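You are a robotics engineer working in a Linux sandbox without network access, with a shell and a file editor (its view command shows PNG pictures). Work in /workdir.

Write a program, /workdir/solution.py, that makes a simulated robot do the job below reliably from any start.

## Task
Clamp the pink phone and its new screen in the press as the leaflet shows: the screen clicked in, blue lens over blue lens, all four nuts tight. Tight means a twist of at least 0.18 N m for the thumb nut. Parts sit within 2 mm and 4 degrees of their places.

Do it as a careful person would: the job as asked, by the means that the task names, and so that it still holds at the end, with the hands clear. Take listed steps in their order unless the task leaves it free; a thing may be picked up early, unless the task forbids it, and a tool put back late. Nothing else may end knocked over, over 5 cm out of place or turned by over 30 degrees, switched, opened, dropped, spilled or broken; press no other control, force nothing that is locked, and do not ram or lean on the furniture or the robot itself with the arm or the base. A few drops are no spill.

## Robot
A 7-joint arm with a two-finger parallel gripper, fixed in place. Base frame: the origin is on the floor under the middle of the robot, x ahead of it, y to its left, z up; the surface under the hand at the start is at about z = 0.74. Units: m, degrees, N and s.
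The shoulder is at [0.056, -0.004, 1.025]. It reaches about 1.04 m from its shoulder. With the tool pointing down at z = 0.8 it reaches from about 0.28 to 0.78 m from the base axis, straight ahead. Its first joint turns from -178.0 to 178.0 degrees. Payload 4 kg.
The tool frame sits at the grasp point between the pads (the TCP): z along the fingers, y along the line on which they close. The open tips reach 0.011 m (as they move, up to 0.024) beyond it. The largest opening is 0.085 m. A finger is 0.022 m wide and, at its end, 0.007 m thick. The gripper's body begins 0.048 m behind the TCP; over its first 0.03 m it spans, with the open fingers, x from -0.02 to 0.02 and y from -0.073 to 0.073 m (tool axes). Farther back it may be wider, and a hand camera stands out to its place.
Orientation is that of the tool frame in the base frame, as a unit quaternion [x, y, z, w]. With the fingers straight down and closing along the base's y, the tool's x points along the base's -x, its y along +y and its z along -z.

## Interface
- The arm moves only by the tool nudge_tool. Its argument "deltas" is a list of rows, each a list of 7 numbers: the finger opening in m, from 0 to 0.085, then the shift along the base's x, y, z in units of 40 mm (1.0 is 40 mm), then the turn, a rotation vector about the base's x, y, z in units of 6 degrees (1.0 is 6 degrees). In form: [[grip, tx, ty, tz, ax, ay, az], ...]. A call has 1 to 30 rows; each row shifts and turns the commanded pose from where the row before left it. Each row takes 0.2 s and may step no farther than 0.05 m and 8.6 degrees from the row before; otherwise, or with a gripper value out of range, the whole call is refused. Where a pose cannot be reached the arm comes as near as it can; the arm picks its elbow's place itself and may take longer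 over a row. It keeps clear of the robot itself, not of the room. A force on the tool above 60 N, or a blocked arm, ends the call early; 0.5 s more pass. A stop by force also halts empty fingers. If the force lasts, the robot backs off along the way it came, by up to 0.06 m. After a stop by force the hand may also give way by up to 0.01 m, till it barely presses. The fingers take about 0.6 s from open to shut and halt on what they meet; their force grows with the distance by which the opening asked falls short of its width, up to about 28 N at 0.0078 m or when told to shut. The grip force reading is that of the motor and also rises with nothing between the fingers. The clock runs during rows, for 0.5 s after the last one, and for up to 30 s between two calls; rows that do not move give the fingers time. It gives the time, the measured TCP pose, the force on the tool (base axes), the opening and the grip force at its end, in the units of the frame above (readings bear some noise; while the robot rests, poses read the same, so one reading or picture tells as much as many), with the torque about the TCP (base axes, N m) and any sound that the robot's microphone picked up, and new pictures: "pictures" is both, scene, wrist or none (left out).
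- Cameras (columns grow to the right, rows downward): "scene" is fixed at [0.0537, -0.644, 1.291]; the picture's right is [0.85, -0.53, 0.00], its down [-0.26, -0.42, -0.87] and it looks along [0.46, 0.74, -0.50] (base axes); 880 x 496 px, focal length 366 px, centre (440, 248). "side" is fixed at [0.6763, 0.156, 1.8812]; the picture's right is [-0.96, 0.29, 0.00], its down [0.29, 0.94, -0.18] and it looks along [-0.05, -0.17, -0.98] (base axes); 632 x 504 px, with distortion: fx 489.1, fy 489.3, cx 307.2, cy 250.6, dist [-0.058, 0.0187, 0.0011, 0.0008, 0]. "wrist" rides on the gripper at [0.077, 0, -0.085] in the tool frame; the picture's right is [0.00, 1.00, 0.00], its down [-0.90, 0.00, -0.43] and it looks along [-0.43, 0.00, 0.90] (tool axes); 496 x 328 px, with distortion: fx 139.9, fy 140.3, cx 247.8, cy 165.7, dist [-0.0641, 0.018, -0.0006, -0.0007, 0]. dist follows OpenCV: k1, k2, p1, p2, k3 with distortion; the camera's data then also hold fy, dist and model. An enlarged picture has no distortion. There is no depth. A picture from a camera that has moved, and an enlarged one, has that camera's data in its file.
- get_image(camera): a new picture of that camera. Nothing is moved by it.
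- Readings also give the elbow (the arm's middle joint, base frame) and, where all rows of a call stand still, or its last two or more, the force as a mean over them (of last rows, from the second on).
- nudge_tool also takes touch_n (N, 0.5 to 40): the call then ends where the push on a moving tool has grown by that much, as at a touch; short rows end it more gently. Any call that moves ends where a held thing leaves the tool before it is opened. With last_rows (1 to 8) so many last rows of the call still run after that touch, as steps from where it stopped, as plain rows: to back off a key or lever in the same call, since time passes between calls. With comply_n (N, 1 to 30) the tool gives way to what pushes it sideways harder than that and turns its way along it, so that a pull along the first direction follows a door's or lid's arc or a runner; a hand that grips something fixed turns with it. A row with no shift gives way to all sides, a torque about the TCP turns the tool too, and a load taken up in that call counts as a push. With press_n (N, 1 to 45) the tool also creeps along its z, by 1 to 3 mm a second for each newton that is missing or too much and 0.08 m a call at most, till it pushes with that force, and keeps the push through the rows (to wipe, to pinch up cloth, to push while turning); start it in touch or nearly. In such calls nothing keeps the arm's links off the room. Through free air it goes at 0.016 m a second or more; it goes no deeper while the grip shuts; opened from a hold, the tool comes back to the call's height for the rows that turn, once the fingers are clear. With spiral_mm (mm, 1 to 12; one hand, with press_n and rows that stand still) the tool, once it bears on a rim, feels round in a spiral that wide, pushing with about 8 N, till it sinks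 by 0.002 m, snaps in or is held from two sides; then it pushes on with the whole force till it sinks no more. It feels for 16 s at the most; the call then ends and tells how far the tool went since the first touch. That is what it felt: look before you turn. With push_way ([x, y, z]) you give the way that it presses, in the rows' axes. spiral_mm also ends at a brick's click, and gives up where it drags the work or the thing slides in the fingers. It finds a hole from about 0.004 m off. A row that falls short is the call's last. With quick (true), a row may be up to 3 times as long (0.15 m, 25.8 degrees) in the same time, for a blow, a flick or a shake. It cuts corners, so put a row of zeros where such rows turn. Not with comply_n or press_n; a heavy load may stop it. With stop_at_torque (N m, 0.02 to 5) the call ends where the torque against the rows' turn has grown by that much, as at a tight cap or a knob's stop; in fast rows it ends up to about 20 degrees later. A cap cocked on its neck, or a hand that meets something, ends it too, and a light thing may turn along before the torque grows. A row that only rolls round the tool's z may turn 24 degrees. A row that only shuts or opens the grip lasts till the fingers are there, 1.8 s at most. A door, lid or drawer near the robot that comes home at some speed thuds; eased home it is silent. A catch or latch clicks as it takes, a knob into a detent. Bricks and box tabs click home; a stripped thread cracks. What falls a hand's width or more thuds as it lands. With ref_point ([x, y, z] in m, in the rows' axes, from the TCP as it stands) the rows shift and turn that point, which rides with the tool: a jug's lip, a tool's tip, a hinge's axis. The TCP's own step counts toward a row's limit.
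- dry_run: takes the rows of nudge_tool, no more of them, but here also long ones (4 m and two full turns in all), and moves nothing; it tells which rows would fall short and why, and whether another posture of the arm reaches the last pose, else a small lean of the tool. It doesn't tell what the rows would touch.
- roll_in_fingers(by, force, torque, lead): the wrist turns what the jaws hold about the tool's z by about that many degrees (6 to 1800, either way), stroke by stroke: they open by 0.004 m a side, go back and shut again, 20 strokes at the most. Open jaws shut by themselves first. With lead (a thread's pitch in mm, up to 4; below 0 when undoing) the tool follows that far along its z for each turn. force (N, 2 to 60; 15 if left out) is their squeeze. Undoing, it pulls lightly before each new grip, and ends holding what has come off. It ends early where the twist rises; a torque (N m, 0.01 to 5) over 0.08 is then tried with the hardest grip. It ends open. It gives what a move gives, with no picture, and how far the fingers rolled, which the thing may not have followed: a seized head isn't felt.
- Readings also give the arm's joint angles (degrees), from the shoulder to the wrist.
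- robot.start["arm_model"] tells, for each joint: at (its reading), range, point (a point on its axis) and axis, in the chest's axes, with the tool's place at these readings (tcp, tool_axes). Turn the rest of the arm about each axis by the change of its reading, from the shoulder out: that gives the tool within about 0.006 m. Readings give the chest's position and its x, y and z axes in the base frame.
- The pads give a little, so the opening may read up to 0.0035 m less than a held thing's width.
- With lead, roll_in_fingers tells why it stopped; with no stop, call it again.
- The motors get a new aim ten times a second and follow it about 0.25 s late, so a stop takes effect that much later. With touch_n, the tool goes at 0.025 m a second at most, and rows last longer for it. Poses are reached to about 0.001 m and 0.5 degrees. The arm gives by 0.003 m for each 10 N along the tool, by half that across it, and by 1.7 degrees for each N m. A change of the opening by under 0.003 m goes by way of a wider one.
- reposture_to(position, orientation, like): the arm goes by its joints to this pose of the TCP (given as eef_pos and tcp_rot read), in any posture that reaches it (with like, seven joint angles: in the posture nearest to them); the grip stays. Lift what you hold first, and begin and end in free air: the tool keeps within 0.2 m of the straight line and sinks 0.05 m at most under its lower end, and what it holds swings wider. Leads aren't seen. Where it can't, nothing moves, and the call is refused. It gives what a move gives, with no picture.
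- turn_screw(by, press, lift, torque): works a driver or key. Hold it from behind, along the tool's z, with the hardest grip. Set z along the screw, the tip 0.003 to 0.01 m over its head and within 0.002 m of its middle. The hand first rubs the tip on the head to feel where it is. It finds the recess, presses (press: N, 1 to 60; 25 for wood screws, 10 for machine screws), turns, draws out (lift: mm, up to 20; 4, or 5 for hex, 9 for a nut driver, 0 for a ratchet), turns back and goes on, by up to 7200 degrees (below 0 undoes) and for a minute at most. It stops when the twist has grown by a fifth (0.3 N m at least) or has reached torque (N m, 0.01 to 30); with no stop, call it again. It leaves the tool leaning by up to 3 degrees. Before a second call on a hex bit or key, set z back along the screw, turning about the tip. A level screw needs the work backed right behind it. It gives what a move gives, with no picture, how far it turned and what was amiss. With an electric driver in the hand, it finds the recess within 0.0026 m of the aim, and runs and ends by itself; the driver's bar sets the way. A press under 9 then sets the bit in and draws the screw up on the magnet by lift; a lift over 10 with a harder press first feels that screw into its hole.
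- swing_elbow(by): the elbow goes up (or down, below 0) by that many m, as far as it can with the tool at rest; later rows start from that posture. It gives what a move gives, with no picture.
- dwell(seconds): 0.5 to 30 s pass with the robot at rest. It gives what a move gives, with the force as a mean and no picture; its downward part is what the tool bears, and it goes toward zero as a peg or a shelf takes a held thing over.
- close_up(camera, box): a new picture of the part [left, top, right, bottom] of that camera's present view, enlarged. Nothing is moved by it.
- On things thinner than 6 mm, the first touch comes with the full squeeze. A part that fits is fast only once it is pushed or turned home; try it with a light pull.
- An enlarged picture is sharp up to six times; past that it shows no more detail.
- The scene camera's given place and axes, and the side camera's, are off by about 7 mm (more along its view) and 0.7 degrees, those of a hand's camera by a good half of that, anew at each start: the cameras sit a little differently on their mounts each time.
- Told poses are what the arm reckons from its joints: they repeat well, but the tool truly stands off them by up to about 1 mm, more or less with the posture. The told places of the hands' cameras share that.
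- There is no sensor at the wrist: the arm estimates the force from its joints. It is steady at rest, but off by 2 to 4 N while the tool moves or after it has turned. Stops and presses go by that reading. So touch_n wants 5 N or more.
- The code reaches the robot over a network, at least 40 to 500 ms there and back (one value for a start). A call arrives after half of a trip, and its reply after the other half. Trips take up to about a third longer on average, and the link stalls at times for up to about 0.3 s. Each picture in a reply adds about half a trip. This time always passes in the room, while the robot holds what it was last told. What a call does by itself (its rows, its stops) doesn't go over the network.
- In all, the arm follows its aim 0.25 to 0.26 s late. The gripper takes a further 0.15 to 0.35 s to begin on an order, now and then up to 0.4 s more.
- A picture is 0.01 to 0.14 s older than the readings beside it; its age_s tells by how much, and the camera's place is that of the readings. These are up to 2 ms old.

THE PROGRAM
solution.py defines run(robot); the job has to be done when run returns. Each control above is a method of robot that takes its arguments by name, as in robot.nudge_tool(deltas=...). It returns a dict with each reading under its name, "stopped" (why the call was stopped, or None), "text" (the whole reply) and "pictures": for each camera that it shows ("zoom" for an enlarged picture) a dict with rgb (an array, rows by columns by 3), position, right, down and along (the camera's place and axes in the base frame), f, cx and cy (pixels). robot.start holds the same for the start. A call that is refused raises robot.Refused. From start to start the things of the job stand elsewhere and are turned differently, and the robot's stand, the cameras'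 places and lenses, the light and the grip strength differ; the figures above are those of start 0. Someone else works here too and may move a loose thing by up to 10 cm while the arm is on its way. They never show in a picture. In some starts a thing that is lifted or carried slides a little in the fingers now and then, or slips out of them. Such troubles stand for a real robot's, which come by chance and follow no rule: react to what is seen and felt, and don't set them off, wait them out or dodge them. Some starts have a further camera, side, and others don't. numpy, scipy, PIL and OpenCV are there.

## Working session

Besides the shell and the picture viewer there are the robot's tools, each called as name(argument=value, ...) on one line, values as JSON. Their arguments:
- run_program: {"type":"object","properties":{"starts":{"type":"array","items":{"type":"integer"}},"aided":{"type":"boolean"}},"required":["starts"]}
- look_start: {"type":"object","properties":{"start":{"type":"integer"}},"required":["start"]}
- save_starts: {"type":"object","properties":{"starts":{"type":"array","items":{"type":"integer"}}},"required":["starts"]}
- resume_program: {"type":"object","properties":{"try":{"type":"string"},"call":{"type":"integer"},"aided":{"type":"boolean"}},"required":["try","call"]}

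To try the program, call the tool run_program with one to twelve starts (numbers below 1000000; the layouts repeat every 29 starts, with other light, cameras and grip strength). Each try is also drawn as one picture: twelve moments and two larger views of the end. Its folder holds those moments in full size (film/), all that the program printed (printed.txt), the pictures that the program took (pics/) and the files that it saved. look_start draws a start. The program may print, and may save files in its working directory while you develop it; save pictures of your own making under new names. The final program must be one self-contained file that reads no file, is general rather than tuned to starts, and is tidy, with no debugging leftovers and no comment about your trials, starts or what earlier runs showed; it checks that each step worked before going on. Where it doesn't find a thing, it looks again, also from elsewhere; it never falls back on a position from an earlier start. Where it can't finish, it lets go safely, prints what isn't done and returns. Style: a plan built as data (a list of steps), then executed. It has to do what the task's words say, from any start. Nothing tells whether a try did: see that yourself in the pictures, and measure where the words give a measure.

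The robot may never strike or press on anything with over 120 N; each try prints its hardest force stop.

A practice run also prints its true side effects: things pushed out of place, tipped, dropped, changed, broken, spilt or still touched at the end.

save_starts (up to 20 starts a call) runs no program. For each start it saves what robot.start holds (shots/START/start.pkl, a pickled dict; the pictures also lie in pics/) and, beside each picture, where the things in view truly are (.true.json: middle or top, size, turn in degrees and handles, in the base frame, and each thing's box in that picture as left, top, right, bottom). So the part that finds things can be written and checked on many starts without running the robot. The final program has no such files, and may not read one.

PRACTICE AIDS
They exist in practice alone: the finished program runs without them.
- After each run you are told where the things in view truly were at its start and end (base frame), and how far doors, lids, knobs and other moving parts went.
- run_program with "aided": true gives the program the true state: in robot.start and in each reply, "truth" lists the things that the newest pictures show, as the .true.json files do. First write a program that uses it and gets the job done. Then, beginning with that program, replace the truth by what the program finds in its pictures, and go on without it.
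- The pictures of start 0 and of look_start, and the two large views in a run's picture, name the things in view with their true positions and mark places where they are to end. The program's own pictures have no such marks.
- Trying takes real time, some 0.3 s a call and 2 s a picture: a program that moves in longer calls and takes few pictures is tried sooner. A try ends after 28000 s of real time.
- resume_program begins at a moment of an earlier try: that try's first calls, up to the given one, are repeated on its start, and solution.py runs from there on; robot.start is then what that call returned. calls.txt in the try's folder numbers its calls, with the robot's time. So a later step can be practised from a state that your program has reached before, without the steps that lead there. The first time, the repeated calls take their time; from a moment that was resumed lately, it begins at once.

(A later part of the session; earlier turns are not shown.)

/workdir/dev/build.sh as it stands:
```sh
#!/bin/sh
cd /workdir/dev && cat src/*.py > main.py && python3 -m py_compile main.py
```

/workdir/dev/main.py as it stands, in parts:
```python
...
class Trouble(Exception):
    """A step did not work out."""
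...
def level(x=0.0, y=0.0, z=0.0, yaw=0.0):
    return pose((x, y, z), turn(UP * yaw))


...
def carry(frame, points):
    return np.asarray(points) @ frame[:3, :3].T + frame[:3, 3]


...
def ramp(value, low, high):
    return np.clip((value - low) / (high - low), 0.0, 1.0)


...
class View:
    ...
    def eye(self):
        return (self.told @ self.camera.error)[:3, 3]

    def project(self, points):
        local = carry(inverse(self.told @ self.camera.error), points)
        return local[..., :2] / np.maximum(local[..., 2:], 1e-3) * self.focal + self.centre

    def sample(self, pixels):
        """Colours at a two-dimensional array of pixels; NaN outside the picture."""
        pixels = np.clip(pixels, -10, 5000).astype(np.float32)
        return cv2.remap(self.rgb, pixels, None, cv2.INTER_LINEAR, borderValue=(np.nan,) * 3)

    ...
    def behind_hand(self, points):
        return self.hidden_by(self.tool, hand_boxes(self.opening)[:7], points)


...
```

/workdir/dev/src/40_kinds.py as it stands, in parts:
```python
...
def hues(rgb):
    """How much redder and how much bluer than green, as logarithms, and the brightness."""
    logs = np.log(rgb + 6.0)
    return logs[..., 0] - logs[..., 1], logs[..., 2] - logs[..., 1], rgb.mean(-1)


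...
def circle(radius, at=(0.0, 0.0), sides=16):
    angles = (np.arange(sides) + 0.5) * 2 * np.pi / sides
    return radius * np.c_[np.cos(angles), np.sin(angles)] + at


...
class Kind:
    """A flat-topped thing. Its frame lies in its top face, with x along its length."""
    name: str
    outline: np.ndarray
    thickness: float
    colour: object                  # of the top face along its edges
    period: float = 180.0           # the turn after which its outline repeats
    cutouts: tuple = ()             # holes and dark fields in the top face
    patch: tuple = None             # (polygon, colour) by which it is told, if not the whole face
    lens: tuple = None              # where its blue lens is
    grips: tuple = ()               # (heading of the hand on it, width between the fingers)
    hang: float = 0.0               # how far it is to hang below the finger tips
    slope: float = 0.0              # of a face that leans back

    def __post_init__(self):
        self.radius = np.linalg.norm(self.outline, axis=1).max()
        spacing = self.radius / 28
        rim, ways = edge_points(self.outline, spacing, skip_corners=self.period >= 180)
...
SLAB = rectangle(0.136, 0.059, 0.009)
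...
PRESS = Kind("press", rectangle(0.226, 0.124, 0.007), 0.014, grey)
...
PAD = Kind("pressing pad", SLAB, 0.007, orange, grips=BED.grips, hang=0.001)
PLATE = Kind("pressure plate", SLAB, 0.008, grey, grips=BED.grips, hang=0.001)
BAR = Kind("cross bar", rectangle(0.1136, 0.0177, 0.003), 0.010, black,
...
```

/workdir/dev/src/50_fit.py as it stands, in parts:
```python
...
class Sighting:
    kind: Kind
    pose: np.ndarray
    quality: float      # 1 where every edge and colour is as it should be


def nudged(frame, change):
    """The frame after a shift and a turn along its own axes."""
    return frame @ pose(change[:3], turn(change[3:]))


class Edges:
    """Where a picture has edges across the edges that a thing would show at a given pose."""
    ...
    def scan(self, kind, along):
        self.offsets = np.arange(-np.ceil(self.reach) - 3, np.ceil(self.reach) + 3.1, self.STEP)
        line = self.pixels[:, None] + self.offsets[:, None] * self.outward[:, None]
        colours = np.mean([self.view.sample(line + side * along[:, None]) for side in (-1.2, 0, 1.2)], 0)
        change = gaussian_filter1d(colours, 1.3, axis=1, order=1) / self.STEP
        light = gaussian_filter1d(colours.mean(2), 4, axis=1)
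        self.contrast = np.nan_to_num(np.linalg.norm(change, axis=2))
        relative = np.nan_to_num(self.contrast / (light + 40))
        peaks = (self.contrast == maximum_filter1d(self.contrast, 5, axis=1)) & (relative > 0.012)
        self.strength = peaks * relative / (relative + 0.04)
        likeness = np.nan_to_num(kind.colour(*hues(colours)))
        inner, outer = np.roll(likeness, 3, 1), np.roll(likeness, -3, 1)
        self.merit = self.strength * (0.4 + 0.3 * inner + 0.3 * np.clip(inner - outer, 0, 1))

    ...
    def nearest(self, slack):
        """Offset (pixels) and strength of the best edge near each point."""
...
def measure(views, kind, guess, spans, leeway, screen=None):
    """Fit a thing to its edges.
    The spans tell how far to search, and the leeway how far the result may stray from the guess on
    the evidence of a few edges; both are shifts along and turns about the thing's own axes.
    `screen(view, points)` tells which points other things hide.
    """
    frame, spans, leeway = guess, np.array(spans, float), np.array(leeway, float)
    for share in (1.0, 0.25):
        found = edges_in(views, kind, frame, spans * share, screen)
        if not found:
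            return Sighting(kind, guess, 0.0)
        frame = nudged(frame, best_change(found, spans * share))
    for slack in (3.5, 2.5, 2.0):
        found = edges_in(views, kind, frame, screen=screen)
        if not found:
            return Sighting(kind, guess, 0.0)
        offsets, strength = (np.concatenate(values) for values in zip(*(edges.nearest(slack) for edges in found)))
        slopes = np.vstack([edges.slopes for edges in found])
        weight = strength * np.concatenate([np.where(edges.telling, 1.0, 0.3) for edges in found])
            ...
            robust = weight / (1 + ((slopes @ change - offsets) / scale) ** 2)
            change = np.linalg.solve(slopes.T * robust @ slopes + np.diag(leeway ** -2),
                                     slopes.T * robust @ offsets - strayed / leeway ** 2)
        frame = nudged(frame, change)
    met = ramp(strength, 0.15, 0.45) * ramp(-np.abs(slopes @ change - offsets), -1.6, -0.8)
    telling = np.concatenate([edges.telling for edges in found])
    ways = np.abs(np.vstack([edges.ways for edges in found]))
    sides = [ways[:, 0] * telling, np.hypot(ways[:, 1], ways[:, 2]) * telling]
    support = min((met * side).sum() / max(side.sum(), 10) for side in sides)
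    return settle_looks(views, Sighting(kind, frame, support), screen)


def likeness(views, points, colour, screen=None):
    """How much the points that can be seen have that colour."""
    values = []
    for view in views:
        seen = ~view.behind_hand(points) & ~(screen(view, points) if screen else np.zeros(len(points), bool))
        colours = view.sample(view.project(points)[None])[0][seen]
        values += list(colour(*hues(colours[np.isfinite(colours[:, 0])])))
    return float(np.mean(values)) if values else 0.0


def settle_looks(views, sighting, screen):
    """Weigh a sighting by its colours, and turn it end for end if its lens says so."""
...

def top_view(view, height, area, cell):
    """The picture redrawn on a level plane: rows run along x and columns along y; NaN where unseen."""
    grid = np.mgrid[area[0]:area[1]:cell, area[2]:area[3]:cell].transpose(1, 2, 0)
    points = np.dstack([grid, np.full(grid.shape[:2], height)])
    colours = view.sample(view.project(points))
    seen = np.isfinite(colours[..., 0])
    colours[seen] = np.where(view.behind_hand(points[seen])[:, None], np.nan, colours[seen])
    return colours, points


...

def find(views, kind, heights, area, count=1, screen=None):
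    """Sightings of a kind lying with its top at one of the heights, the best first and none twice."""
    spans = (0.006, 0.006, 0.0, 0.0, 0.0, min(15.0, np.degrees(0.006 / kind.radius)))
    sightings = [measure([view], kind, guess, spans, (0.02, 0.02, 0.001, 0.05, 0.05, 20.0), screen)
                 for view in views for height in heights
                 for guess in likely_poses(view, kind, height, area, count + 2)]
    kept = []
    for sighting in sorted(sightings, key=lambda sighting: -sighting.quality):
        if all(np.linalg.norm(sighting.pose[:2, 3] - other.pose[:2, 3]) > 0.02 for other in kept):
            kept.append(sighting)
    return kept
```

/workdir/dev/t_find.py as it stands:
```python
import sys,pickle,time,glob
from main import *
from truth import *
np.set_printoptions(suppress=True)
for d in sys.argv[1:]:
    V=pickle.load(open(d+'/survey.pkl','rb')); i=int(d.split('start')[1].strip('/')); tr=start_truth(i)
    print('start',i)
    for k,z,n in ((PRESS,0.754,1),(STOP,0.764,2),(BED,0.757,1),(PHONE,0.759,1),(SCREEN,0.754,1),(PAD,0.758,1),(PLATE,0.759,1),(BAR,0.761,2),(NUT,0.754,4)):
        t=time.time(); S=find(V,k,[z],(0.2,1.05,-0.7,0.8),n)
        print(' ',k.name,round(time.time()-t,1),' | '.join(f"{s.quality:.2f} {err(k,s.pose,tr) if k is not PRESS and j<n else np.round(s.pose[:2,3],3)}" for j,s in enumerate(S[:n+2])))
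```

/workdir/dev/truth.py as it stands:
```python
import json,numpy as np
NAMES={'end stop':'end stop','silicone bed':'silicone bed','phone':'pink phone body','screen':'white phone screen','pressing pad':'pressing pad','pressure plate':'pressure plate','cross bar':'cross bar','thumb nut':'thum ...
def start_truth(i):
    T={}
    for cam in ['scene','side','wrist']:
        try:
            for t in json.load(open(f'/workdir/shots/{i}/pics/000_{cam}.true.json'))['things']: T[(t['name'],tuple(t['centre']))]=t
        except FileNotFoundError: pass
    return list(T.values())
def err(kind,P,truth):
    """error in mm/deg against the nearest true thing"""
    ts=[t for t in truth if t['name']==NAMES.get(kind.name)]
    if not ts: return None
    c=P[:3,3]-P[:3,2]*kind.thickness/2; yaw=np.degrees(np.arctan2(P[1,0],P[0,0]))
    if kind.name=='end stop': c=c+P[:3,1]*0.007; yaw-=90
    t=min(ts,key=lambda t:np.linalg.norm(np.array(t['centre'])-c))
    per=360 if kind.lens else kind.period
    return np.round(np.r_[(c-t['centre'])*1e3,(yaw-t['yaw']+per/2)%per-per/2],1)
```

```bash
cd /workdir/dev && python3 - <<'E'
import re
p='src/50_fit.py'; s=open(p).read()
s=s.replace('''    quality: float      # 1 where every edge and colour is as it should be
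''','''    fit: float = 0.0        # the share of its edges that the picture has
    looks: float = 0.0      # how well its colours agree

    @property
    def quality(self):
        return self.fit * self.looks
''')
s=s.replace("return Sighting(kind, guess, 0.0)","return Sighting(kind, guess)")
s=s.replace('''        likeness = np.nan_to_num(kind.colour(*hues(colours)))
        inner, outer = np.roll(likeness, 3, 1), np.roll(likeness, -3, 1)
''','''        tint = np.nan_to_num(kind.colour(*hues(colours)))
        inner, outer = np.roll(tint, 3, 1), np.roll(tint, -3, 1)
        middle = len(self.offsets) // 2
        self.within, self.without = tint[:, middle - 6:middle + 1].max(1), tint[:, middle + 3:middle + 10].min(1)
''')
s=s.replace('''    support = min((met * side).sum() / max(side.sum(), 10) for side in sides)
    return settle_looks(views, Sighting(kind, frame, support), screen)
''','''    fit = min((met * side).sum() / max(side.sum(), 10) for side in sides)
    frame = lens_ahead(views, kind, frame, screen)
    return Sighting(kind, frame, fit, looks_of(views, kind, frame, found, screen))
''')
a=s.index('def likeness(views'); b=s.index('def top_view')
s=s[:a]+'''def colours_at(views, points, screen):
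    """The colours of the points in each view, NaN where they are not seen."""
    colours = np.array([view.sample(view.project(points)[None])[0] for view in views])
    for row, view in zip(colours, views):
        row[view.behind_hand(points) | (screen(view, points) if screen else False)] = np.nan
    return colours


def mean_seen(values):
    values = values[np.isfinite(values)]
    return float(values.mean()) if values.size else 0.0


def lens_ahead(views, kind, frame, screen):
    """The frame, turned end for end if the blue lens is at the other end."""
    if not kind.lens:
        return frame
    lens = np.pad(circle(0.0015, sides=6), ((0, 0), (0, 1))) + kind.lens
    ends = [frame, frame @ level(yaw=180)]
    tints = [hues(colours_at(views, carry(end, lens), screen)) for end in ends]
    blues = [mean_seen(blue - red) for red, blue, _ in tints]
    return ends[int(blues[1] > blues[0] + 0.25)]


def looks_of(views, kind, frame, found, screen):
    """How well the colours on a thing's face and on both sides of its edges agree with its kind."""
    points = carry(frame, kind.patch_points)
    colours = colours_at(views, points, screen)
    looks = ramp(mean_seen(kind.patch[1](*hues(colours))), 0.3, 0.8)
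    looks *= ramp(mean_seen(np.concatenate([edges.within[edges.telling] for edges in found])), 0.15, 0.6)
    if kind.colour not in (grey, white):
        looks *= ramp(-mean_seen(np.concatenate([edges.without[edges.telling] for edges in found])), -0.9, -0.5)
    if kind.plain:
        beside = colours_at(views, points + 0.005 * (frame[:3, 0] + frame[:3, 1]), screen)
        steps = np.abs(np.log((colours.mean(2) + 10) / (beside.mean(2) + 10)))[:, kind.patch_points[:, :2].max(1) < 0.02]
        looks *= ramp(-mean_seen(ramp(steps, 0.15, 0.3)), -0.15, -0.05)
    return float(looks)


'''+s[b:]
s=s.replace('''def find(views, kind, heights, area, count=1, screen=None):
    """Sightings of a kind lying with its top at one of the heights, the best first and none twice."""
    spans = (0.006, 0.006, 0.0, 0.0, 0.0, min(15.0, np.degrees(0.006 / kind.radius)))
    sightings = [measure([view], kind, guess, spans, (0.02, 0.02, 0.001, 0.05, 0.05, 20.0), screen)
''','''def find(views, kind, heights, area, count=1, doubt=0.001, screen=None):
    """Sightings of a kind with its top within `doubt` of one of the heights, the best first and none twice."""
    spans = (0.006 + doubt, 0.006 + doubt, doubt, 0.0, 0.0, min(15.0, np.degrees(0.006 / kind.radius)))
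    leeway = (0.02, 0.02, doubt, 0.05 + 50 * doubt, 0.05 + 50 * doubt, 20.0)
    sightings = [measure([view], kind, guess, spans, leeway, screen)
''')
s+='''
def bare_table(views, height, area, cell=0.005):
    """A map of where the table's own blue shows in some picture, and the map's points."""
    maps = [top_view(view, height, area, cell) for view in views]
    red, blue, _ = hues(np.array([colours for colours, _ in maps]))
    return ((red < -0.2) & (blue > 0.17)).any(0).astype(np.uint8), maps[0][1]


def calibrate(camera, views, press):
    """Find how the camera sits on its mount, and the press, from pictures of the press."""
    def apply(values):
        camera.error = nudged(np.eye(4), values[:6])
        return press @ level(*values[6:])

    def misses(values):
        frame = apply(values)
        rows = [((edges.view.project(carry(frame, edges.points)) - edges.pixels) * edges.outward).sum(1) - offsets
                for edges, offsets, _ in matches]
        weights = [weight for _, _, weight in matches]
        return np.r_[np.concatenate(rows) * np.concatenate(weights), values / leeway]

    leeway = np.array([0.01] * 3 + [1.0] * 3 + [0.02, 0.02, 1e-5, 5.0])
    matches = []
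    for view in views:
        seen = measure([view], PRESS, press, (0.015, 0.015, 0.012, 1.0, 1.0, 3.0), (0.02, 0.02, 0.02, 2.0, 2.0, 5.0))
        if seen.fit > 0.6:
            edges = Edges(view, PRESS, seen.pose, np.zeros(6))
            offsets, strength = edges.nearest(2.0)
            matches.append((edges, offsets, strength * edges.telling))
    if len(matches) < len(views) - 1:
        raise Trouble("the press is not clearly seen")
    result = least_squares(misses, np.zeros(10), x_scale=[1e-3] * 3 + [0.1] * 3 + [1e-3] * 3 + [0.1],
                           loss="soft_l1", f_scale=0.5)
    if np.median(np.abs(result.fun)) > 0.8:
        raise Trouble("the pictures of the press do not agree")
    return apply(result.x)

'''
open(p,'w').write(s)
p='src/40_kinds.py'; s=open(p).read()
s=s.replace('''    lens: tuple = None ''','''    plain: bool = False             # told by having nothing on its face
    lens: tuple = None ''')
s=s.replace('PLATE = Kind("pressure plate", SLAB, 0.008, grey, ','PLATE = Kind("pressure plate", SLAB, 0.008, grey, plain=True, ')
open(p,'w').write(s)
E
./build.sh; sed -i 's/S=find(V,k,\[z\],(0.2,1.05,-0.7,0.8),n)/S=find(V,k,[z],(0.2,1.0,-0.6,0.7),n,doubt=0.01)/' t_find.py; python3 t_find.py ../runs/006_start*
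```

```text
start 0
  press 2.5 1.00 [ 0.639 -0.023] | 0.47 [ 0.623 -0.257] | 0.41 [ 0.624 -0.308]
  end stop 4.7 1.00 [5.4 8.3 7.4 0.7] | 1.00 [-4.4  8.4  7.5  0. ] | 0.00 [0.821 0.019]
  silicone bed 1.1 1.00 [-2.  -2.4  0.4  0.7] | 0.42 [0.467 0.161] | 0.00 [0.523 0.115]
  phone 4.4 0.00 [ 167.7 -445.3    2.9  -13.5] | 0.00 [ 0.541 -0.294] | 0.00 [ 0.731 -0.296]
  screen 5.8 1.00 [-2.8  6.4  8.2  0.6] | 0.30 [ 0.685 -0.319] | 0.27 [ 0.715 -0.315]
  pressing pad 2.3 1.00 [2.1 6.8 8.6 0.5] | 0.00 [0.473 0.138] | 0.00 [0.56  0.175]
  pressure plate 2.9 0.97 [1.2 3.8 3.3 0.2] | 0.53 [0.606 0.023] | 0.02 [0.882 0.624]
  cross bar 5.0 0.98 [3.1 7.7 8.  0.4] | 0.89 [2.8 7.7 7.4 0.5] | 0.00 [0.998 0.231] | 0.00 [0.996 0.489]
  thumb nut 3.3 1.00 [ 1.9  4.3 13.2 12.4] | 1.00 [  2.4   9.7  -0.1 -10.2] | 1.00 [ -0.1   9.9   5.9 -11.4] | 1.00 [ 3.6  4.4 -3.9  2.4] | 0.64 [0.979 0.203] | 0.64 [0.974 0.565]
start 13
  press 1.7 0.99 [0.639 0.072] | 0.49 [0.639 0.026] | 0.43 [0.591 0.338]
  end stop 5.7 1.00 [ 2.3  3.8 -5.7  0.4] | 1.00 [-2.2  4.7 -5.6  0. ] | 0.00 [ 0.827 -0.132] | 0.00 [ 0.819 -0.012]
  silicone bed 0.9 1.00 [-1.5 -1.  -3.1 -0.3]
  phone 4.4 0.94 [ 0.   1.9 -4.8 -0. ] | 0.21 [ 0.635 -0.548] | 0.19 [0.547 0.303]
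  screen 6.1 0.98 [-1.2  1.8 -0.7 -0. ] | 0.26 [ 0.715 -0.188] | 0.19 [ 0.728 -0.168]
  pressing pad 1.8 1.00 [-0.2  3.6 -1.4  0.1] | 0.00 [0.606 0.117] | 0.00 [0.669 0.118]
  pressure plate 3.0 0.69 [-0.3 -2.5 -2.5  0.2] | 0.59 [0.606 0.117] | 0.00 [ 0.527 -0.17 ]
  cross bar 5.4 0.82 [ 0.1  3.  -4.   0.2] | 0.76 [-0.8  4.  -0.8  0.3] | 0.29 [0.987 0.359] | 0.13 [ 0.983 -0.453]
  thumb nut 3.3 1.00 [-1.4  3.1 -2.8 -1.7] | 1.00 [-0.6  2.4  1.8  4.2] | 1.00 [  1.9   2.7   5.7 -14. ] | 1.00 [ 1.   1.5 -6.6 -5. ] | 0.69 [ 0.968 -0.502] | 0.49 [0.957 0.648]
start 6
  press 1.8 1.00 [0.638 0.072] | 0.64 [0.859 0.012] | 0.56 [0.537 0.312]
  end stop 6.9 1.00 [-2.7  0.8 -3.4  0.4] | 0.98 [-1.   1.5 -4.7 -0.2] | 0.00 [ 0.686 -0.233] | 0.00 [ 0.511 -0.153]
  silicone bed 0.8 0.66 [-2.   1.  -6.3  0. ] | 0.00 [0.541 0.308]
  phone 5.8 0.79 [-6.9  3.3 17.1 -0. ] | 0.20 [ 0.632 -0.547] | 0.00 [ 0.773 -0.549]
  screen 7.5 1.00 [-1.7  0.9 -4.4  0. ] | 0.25 [ 0.71  -0.218] | 0.10 [0.539 0.311]
  pressing pad 2.8 1.00 [ 0.5  0.8 -4.4  0.5] | 0.00 [0.545 0.319] | 0.00 [0.633 0.311]
  pressure plate 3.7 0.95 [-0.9 -1.5 -4.9  0.5] | 0.33 [0.606 0.117] | 0.00 [ 0.527 -0.183]
  cross bar 4.8 0.96 [-0.9  1.3 -4.   0.6] | 0.77 [-1.1  2.6 -2.5  0.6] | 0.63 [0.64  0.286] | 0.47 [0.615 0.306]
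  thumb nut 3.1 1.00 [ 1.4 -1.2  4.6 13.3] | 1.00 [ 5.   3.8  6.4 -7.2] | 1.00 [ 2.8  2.1  3.7 13.5] | 1.00 [-1.2  2.3 -1.5  0.6] | 0.70 [0.959 0.646] | 0.61 [ 0.967 -0.506]
```

```bash
cd /workdir; ls; ls dev dev/src runs; cat dev/build.sh; cat dev/src/00_head.py dev/src/10_geom.py dev/src/20_arm.py
```

```text
dev
pics
runs
shots
solution.py
start0
dev:
__pycache__
build.sh
cal0.npy
cal0.py
cal1.npy
cal1.py
lib0.py
main.py
mont.py
src
t_find.py
truth.py
vis0.py

dev/src:
00_head.py
10_geom.py
20_arm.py
30_cam.py
40_kinds.py
50_fit.py

runs:
002_start0
003_start0
004_start0
005_start0
006_start0
006_start13
006_start6
#!/bin/sh
cd /workdir/dev && cat src/*.py > main.py && python3 -m py_compile main.py
"""Clamp a phone and its new screen in the screen press, in the order of the leaflet.

The hand camera surveys the table and is calibrated on the press. Each part is then measured by its
edges before it is gripped, again in the fingers together with the press, and once more after it has
been let go. Lengths are in m, angles in degrees; poses are 4 x 4 matrices.
"""
from dataclasses import dataclass, field

import cv2
import numpy as np
from scipy.ndimage import gaussian_filter1d, maximum_filter1d
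from scipy.optimize import least_squares
from scipy.spatial.transform import Rotation


# ---------------------------------------------------------------- poses

UP = np.array([0.0, 0.0, 1.0])


class Trouble(Exception):
    """A step did not work out."""


def turn(vector):
    return Rotation.from_rotvec(vector, degrees=True).as_matrix()


def turn_of(matrix):
    return Rotation.from_matrix(matrix[:3, :3]).as_rotvec(degrees=True)


def pose(position=(0, 0, 0), rotation=np.eye(3)):
    result = np.eye(4)
    result[:3, :3], result[:3, 3] = rotation, position
    return result


def level(x=0.0, y=0.0, z=0.0, yaw=0.0):
    return pose((x, y, z), turn(UP * yaw))


def shifted(frame, by):
    return pose(frame[:3, 3] + by, frame[:3, :3])


def inverse(frame):
    return pose(-frame[:3, :3].T @ frame[:3, 3], frame[:3, :3].T)


def carry(frame, points):
    return np.asarray(points) @ frame[:3, :3].T + frame[:3, 3]


def yaw_of(frame):
    return np.degrees(np.arctan2(frame[1, 0], frame[0, 0]))


def tilt_of(frame):
    return np.degrees(np.arccos(min(1.0, abs(frame[2, 2]))))


def wrap(angle, period=360.0):
    return (angle + period / 2) % period - period / 2


def gap(frame, other):
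    """Shift and rotation vector, in base axes, that take one pose to the other."""
    return other[:3, 3] - frame[:3, 3], turn_of(other[:3, :3] @ frame[:3, :3].T)


def ramp(value, low, high):
    return np.clip((value - low) / (high - low), 0.0, 1.0)


# ---------------------------------------------------------------- the arm

FINGERS_DOWN = pose(rotation=np.diag([1.0, -1.0, -1.0]))    # with the camera on the +x side
WIDEST = 0.085
ROLL_LIMIT = 150.0      # keeps the last joint off its end


def tip_reach(opening):
    """How far the finger tips stand beyond the TCP; they swing on links as they close."""
    link = 0.05715
    return 0.0241 - link + np.sqrt(link ** 2 - (opening / 2 - 0.0055) ** 2)


def hand_boxes(opening):
    """The hand as boxes (lowest corner, highest corner) in the tool frame, the fingers' first."""
    tip, inner = tip_reach(opening), opening / 2
    boxes = []
    for half, near, far, back, front in ((0.011, inner, inner + 0.008, tip - 0.02, tip),
                                         (0.012, inner, inner + 0.015, tip - 0.045, tip - 0.02),
                                         (0.020, inner / 2, inner + 0.032, -0.08, tip - 0.042)):
        boxes += [((-half, near, back), (half, far, front)), ((-half, -far, back), (half, -near, front))]
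    boxes += [((-0.020, -0.066, -0.10), (0.020, 0.066, -0.048)),     # palm and knuckles
              ((-0.045, -0.047, -0.31), (0.045, 0.047, -0.065)),     # wrist
              ((0.030, -0.047, -0.18), (0.100, 0.047, -0.065))]      # camera
    return np.array(boxes)


class Arm:
    """Moves the tool by rows and keeps track of the commanded pose."""

    def __init__(self, robot):
        self.robot = robot
        self.reading = robot.start
        self.aim = self.pose
        self.grip = WIDEST
        model = robot.start["arm_model"]
        joints = np.array(model["point"]) @ np.array(robot.start["chest axes"]) + robot.start["chest position"]
        self.shoulder = np.array([*joints[0][:2], joints[1][2]])
        self.hand_length = np.linalg.norm(np.subtract(model["tcp"], model["point"][5]))
        self.reach = np.linalg.norm(joints[3] - joints[1]) + np.linalg.norm(joints[5] - joints[3]) - 0.018

    @property
    def pose(self):
        return pose(self.reading["eef_pos"], Rotation.from_quat(self.reading["tcp_rot"]).as_matrix())

    @property
    def opening(self):
        return self.reading["grip_width"]

    def wrist(self, tool):
        return tool[:3, 3] - self.hand_length * tool[:3, 2]

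    def bearing(self, point):
        return np.degrees(np.arctan2(point[1] - self.shoulder[1], point[0] - self.shoulder[0]))

    def split(self, tool):
        """The tool's lean from straight down (a rotation vector) and its heading from the arm's bearing."""
        axis = np.cross(-UP, tool[:3, 2])
        sine = np.linalg.norm(axis)
        lean = axis / max(sine, 1e-9) * np.degrees(np.arctan2(sine, -tool[2, 2]))
        return lean, wrap(yaw_of(turn(-lean) @ tool[:3, :3]) - self.bearing(self.wrist(tool)))

    def can_reach(self, tool):
        span = self.wrist(tool) - self.shoulder
        return (np.linalg.norm(span) < self.reach and np.linalg.norm(span[:2]) > 0.25
                and abs(self.split(tool)[1]) < ROLL_LIMIT)

    def command(self, name, **arguments):
        """Any call after which the commanded pose is to be taken as the measured one."""
        self.reading = getattr(self.robot, name)(**arguments)
        self.aim = self.pose
        return self.reading

    def follow(self, poses, **options):
        """Go through the poses, one row each. Returns why the arm stopped short, or None."""
        for first in range(0, len(poses), 30):
            rows = []
            for target in poses[first:first + 30]:
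                shift, rotation = gap(self.aim, target)
                rows.append([float(value) for value in (self.grip, *(shift / 0.04), *(rotation / 6))])
                self.aim = target
            self.reading = self.robot.nudge_tool(deltas=rows, **options)
            fell_short = any(key.startswith("out of reach") for key in self.reading)
            if self.reading["stopped"] or fell_short:
                self.aim = self.pose
                return self.reading["stopped"] or "out of reach"
        return None

    def line(self, target, step=0.02, **options):
        shift, rotation = gap(self.aim, target)
        count = max(1, int(np.ceil(max(np.linalg.norm(shift) / step, np.linalg.norm(rotation) / 5))))
        return self.follow([pose(self.aim[:3, 3] + part * shift, turn(part * rotation) @ self.aim[:3, :3])
                            for part in np.arange(1, count + 1) / count], **options)

    def rest(self, rows=2, **options):
        return self.follow([self.aim] * rows, **options)

        self.grip = float(np.clip(opening, 0.0, WIDEST))
        self.rest(3)

    def sweep_path(self, start, target, step, roll=None):
        """Poses from start to target with the wrist on a line, the hand rolling the way its joint allows."""
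        (lean0, heading0), (lean1, heading1) = self.split(start), self.split(target)
        if roll is not None:
            heading0 = roll + wrap(heading0 - roll)
        wrist0, wrist1 = self.wrist(start), self.wrist(target)
        yaw0, yaw1 = heading0 + self.bearing(wrist0), heading1 + self.bearing(wrist1)
        size = max(np.linalg.norm(wrist1 - wrist0) + self.hand_length * np.radians(np.linalg.norm(lean1 - lean0)),
                   (abs(yaw1 - yaw0) + np.linalg.norm(lean1 - lean0)) * 0.005)
        count = int(np.ceil(size / step)) + 1
        poses = []
        for part in np.interp(np.arange(1, count + 1), (0, 1, count - 1, count), (0, 0.5, count - 1.5, count - 1)):
            part /= max(count - 1, 1)
            rotation = turn(lean0 + part * (lean1 - lean0)) @ turn(UP * (yaw0 + part * (yaw1 - yaw0)))
            rotation = rotation @ FINGERS_DOWN[:3, :3]
            poses.append(pose(wrist0 + part * (wrist1 - wrist0) + self.hand_length * rotation[:, 2], rotation))
        return poses + [target]

    def sweep(self, target, step=0.04):
        return self.follow(self.sweep_path(self.aim, target, step, self.reading["joint angles"][6]))
```

```bash
cd /workdir; cat dev/src/30_cam.py dev/src/40_kinds.py
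```

```text
# ---------------------------------------------------------------- the hand camera

def camera_pose(picture):
    axes = np.array([picture["right"], picture["down"], picture["along"]]).T
    return pose(picture["position"], Rotation.from_matrix(axes).as_matrix())


class Camera:
    """The hand camera; `error` is how it truly sits against its told place."""

    def __init__(self, robot, arm):
        self.robot, self.arm = robot, arm
        self.lens = robot.start["pictures"]["wrist"]
        self.mount = inverse(arm.pose) @ camera_pose(self.lens)
        self.error = np.eye(4)

    def shoot(self, box):
        height, width = self.lens["rgb"].shape[:2]
        box = np.clip(np.round(box), 0, (width, height, width, height))
        picture = self.robot.close_up(camera="wrist", box=[int(edge) for edge in box])["pictures"]["zoom"]
        return View(picture, self, self.arm.opening)

    def look_at(self, points, margin=0.01):
        """An enlarged picture that holds the points."""
        local = carry(inverse(self.arm.pose @ self.mount @ self.error), points)
        depth = np.maximum(local[:, 2:], 0.03)
        pixels = local[:, :2] / depth * self.lens["f"] + (self.lens["cx"], self.lens["cy"])
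        border = margin / depth * self.lens["f"]
        size = np.array(self.lens["rgb"].shape[1::-1])
        low, high = np.clip((pixels - border).min(0), 0, size), np.clip((pixels + border).max(0), 0, size)
        half = size / 2 * max(((high - low) / size).max(), 1 / 6)
        middle = np.clip((low + high) / 2, half, size - half)
        return self.shoot((*(middle - half), *(middle + half)))

    def look_wide(self):
        """Most of the view beyond the finger tips."""
        height, width = self.lens["rgb"].shape[:2]
        return self.shoot((0.17 * width, 0, 0.83 * width, 0.62 * height))

    def tool_for(self, position, rotation):
        """The pose of the tool, so turned, that puts the camera at this position."""
        return pose(position - rotation @ self.mount[:3, 3], rotation)


class View:
    """One picture with the place it was taken from."""

    def __init__(self, picture, camera, opening):
        self.rgb = np.ascontiguousarray(picture["rgb"][..., :3], np.float32)
        self.told, self.camera, self.opening = camera_pose(picture), camera, opening
        self.tool = self.told @ inverse(camera.mount)
        self.focal, self.centre = picture["f"], np.array([picture["cx"], picture["cy"]]) - 0.5

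    @property
    def eye(self):
        return (self.told @ self.camera.error)[:3, 3]

    def project(self, points):
        local = carry(inverse(self.told @ self.camera.error), points)
        return local[..., :2] / np.maximum(local[..., 2:], 1e-3) * self.focal + self.centre

    def sample(self, pixels):
        """Colours at a two-dimensional array of pixels; NaN outside the picture."""
        pixels = np.clip(pixels, -10, 5000).astype(np.float32)
        return cv2.remap(self.rgb, pixels, None, cv2.INTER_LINEAR, borderValue=(np.nan,) * 3)

    def hidden_by(self, frame, boxes, points):
        """Which points lie behind or in any of the boxes, which are given in that frame."""
        eye, points = carry(inverse(frame), self.eye), carry(inverse(frame), points)
        hidden = np.zeros(points.shape[:-1], bool)
        for low, high in boxes:
            first, second = (low - eye) / (points - eye + 1e-12), (high - eye) / (points - eye + 1e-12)
            enter, leave = np.minimum(first, second).max(-1), np.maximum(first, second).min(-1)
            hidden |= (enter < leave) & (enter < 1) & (leave > 0)
        return hidden

    def behind_hand(self, points):
        return self.hidden_by(self.tool, hand_boxes(self.opening)[:7], points)


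# ---------------------------------------------------------------- what the things look like

def hues(rgb):
    """How much redder and how much bluer than green, as logarithms, and the brightness."""
    logs = np.log(rgb + 6.0)
    return logs[..., 0] - logs[..., 1], logs[..., 2] - logs[..., 1], rgb.mean(-1)


def purple(red, blue, _):
    return ramp(red, -0.05, 0.12) * ramp(blue, 0.18, 0.35)


def pink(red, blue, _):
    return ramp(red, 0.08, 0.25) * ramp(blue, -0.2, -0.05) * ramp(red - blue, -0.1, 0.05)


def orange(red, blue, _):
    return ramp(red, 0.1, 0.25) * ramp(-blue, 0.2, 0.45)


def brass(red, blue, _):
    return ramp(-blue, 0.05, 0.3) * ramp(red, -0.2, -0.05) * ramp(-red, -0.55, -0.4)


def azure(red, blue, light):
    return ramp(blue - red, 0.7, 1.1) * ramp(light, 25, 45)


def grey(red, blue, light):
    return ramp(-np.hypot(red, blue), -0.4, -0.22) * ramp(light, 35, 60)


def white(red, blue, light):
    return grey(red, blue, light) * ramp(light, 50, 110)


def black(red, blue, light):
    return ramp(-light, -85, -45) * ramp(red - blue, -0.7, -0.4)


def rectangle(length, width, corner=0.0, at=(0.0, 0.0)):
    """Anticlockwise, with the corners cut off."""
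    x, y = length / 2, width / 2
    half = [(x, corner - y), (x, y - corner), (x - corner, y), (corner - x, y)]
    return np.array(half + [(-u, -v) for u, v in half]) + at


def circle(radius, at=(0.0, 0.0), sides=16):
    angles = (np.arange(sides) + 0.5) * 2 * np.pi / sides
    return radius * np.c_[np.cos(angles), np.sin(angles)] + at


def edge_points(polygon, spacing, skip_corners):
    """Points on a polygon's sides, with the direction of each side."""
    points, ways = [], []
    for start, end in zip(polygon, np.roll(polygon, -1, 0)):
        length = np.linalg.norm(end - start)
        if length < 1e-6 or (skip_corners and np.abs(end - start).min() > 1e-6):
            continue
        count = max(1, round(length / spacing))
        points += [start + (end - start) * (index + 0.5) / count for index in range(count)]
        ways += [(end - start) / length] * count
    return np.pad(points, ((0, 0), (0, 1))), np.pad(ways, ((0, 0), (0, 1)))


def points_inside(polygon, spacing):
    low, high = polygon.min(0), polygon.max(0)
    grid = np.mgrid[low[0] + spacing / 2:high[0]:spacing, low[1] + spacing / 2:high[1]:spacing].reshape(2, -1).T
    contour = (polygon * 1000).astype(np.float32)
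    keep = [cv2.pointPolygonTest(contour, tuple(point * 1000), False) > 0 for point in grid]
    return np.pad(grid[keep], ((0, 0), (0, 1)))


@dataclass(eq=False)
class Kind:
    """A flat-topped thing. Its frame lies in its top face, with x along its length."""
    name: str
    outline: np.ndarray
    thickness: float
    colour: object                  # of the top face along its edges
    period: float = 180.0           # the turn after which its outline repeats
    cutouts: tuple = ()             # holes and dark fields in the top face
    patch: tuple = None             # (polygon, colour) by which it is told, if not the whole face
    plain: bool = False             # told by having nothing on its face
    lens: tuple = None              # where its blue lens is
    grips: tuple = ()               # (heading of the hand on it, width between the fingers)
    hang: float = 0.0               # how far it is to hang below the finger tips
    slope: float = 0.0              # of a face that leans back

    def __post_init__(self):
        self.radius = np.linalg.norm(self.outline, axis=1).max()
        spacing = self.radius / 28
        rim, ways = edge_points(self.outline, spacing, skip_corners=self.period >= 180)
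        pieces = [(rim, ways, "top")]
        if self.thickness:
            pieces.append((rim[::2] - UP * self.thickness, ways[::2], "foot"))
        pieces += [(*edge_points(cutout[::-1], spacing * 1.5, False), "cutout") for cutout in self.cutouts]
        lean = turn((self.slope, 0, 0)).T
        self.points = np.vstack([points for points, _, _ in pieces]) @ lean
        self.ways = np.vstack([ways for _, ways, _ in pieces]) @ lean
        self.walls = np.cross(self.ways, UP @ lean)
        self.role = np.concatenate([[role] * len(points) for points, _, role in pieces])
        self.patch = self.patch or (self.outline, self.colour)
        self.patch_points = points_inside(self.patch[0], self.radius / 10) @ lean
        self.solid = np.vstack([self.points, points_inside(self.outline, 0.008) @ lean])


SLAB = rectangle(0.136, 0.059, 0.009)
ACROSS = (0.0, 180.0)
LENS = (0.0596, 0.0173, 0.0)
PIN_X, PIN_Y, PIN_HEIGHT = 0.0786, 0.022, 0.014
STUD_X, STUD_Y, STUD_HEIGHT = 0.036, 0.047, 0.052

PRESS = Kind("press", rectangle(0.226, 0.124, 0.007), 0.014, grey)
LEAFLET = Kind("leaflet", rectangle(0.42, 0.322, 0.005, at=(0.0, 0.161)), 0.0, white, 360.0, slope=55.0)
STOP = Kind("end stop",
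            np.array([(-0.0381, -0.01), (0.0381, -0.01), (0.0381, 0.024), (0.0315, 0.024), (0.0301, 0.022),
                      (0.0301, 0.01), (-0.0301, 0.01), (-0.0301, 0.022), (-0.0315, 0.024), (-0.0381, 0.024)]),
            0.024, purple, 360.0, cutouts=(circle(0.0033, (-PIN_Y, 0)), circle(0.0033, (PIN_Y, 0))),
            grips=((0.0, 0.020), (180.0, 0.020), (90.0, 0.0762), (-90.0, 0.0762)), hang=0.006)
BED = Kind("silicone bed", SLAB, 0.006, azure, grips=tuple((way, 0.059) for way in ACROSS), hang=0.0008)
PHONE = Kind("phone", SLAB, 0.008, pink, lens=LENS, patch=(rectangle(0.044, 0.046, at=(0.033, 0)), black),
             grips=BED.grips, hang=0.001)
DISPLAY = rectangle(0.1076, 0.0505)
SCREEN = Kind("screen", rectangle(0.1328, 0.056, 0.008), 0.003, white, cutouts=(DISPLAY,), lens=LENS,
              patch=(DISPLAY, black), grips=tuple((way, 0.056) for way in ACROSS), hang=0.0003)
PAD = Kind("pressing pad", SLAB, 0.007, orange, grips=BED.grips, hang=0.001)
PLATE = Kind("pressure plate", SLAB, 0.008, grey, plain=True, grips=BED.grips, hang=0.001)
BAR = Kind("cross bar", rectangle(0.1136, 0.0177, 0.003), 0.010, black,
           cutouts=(circle(0.0035, (-STUD_Y, 0)), circle(0.0035, (STUD_Y, 0))),
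           grips=tuple((way, 0.018) for way in ACROSS), hang=0.0015)
NUT = Kind("thumb nut", circle(0.013, sides=12), 0.014, brass, 30.0, cutouts=(circle(0.0033),),
           grips=tuple((way, 0.0251) for way in range(0, 360, 30)), hang=0.003)
```

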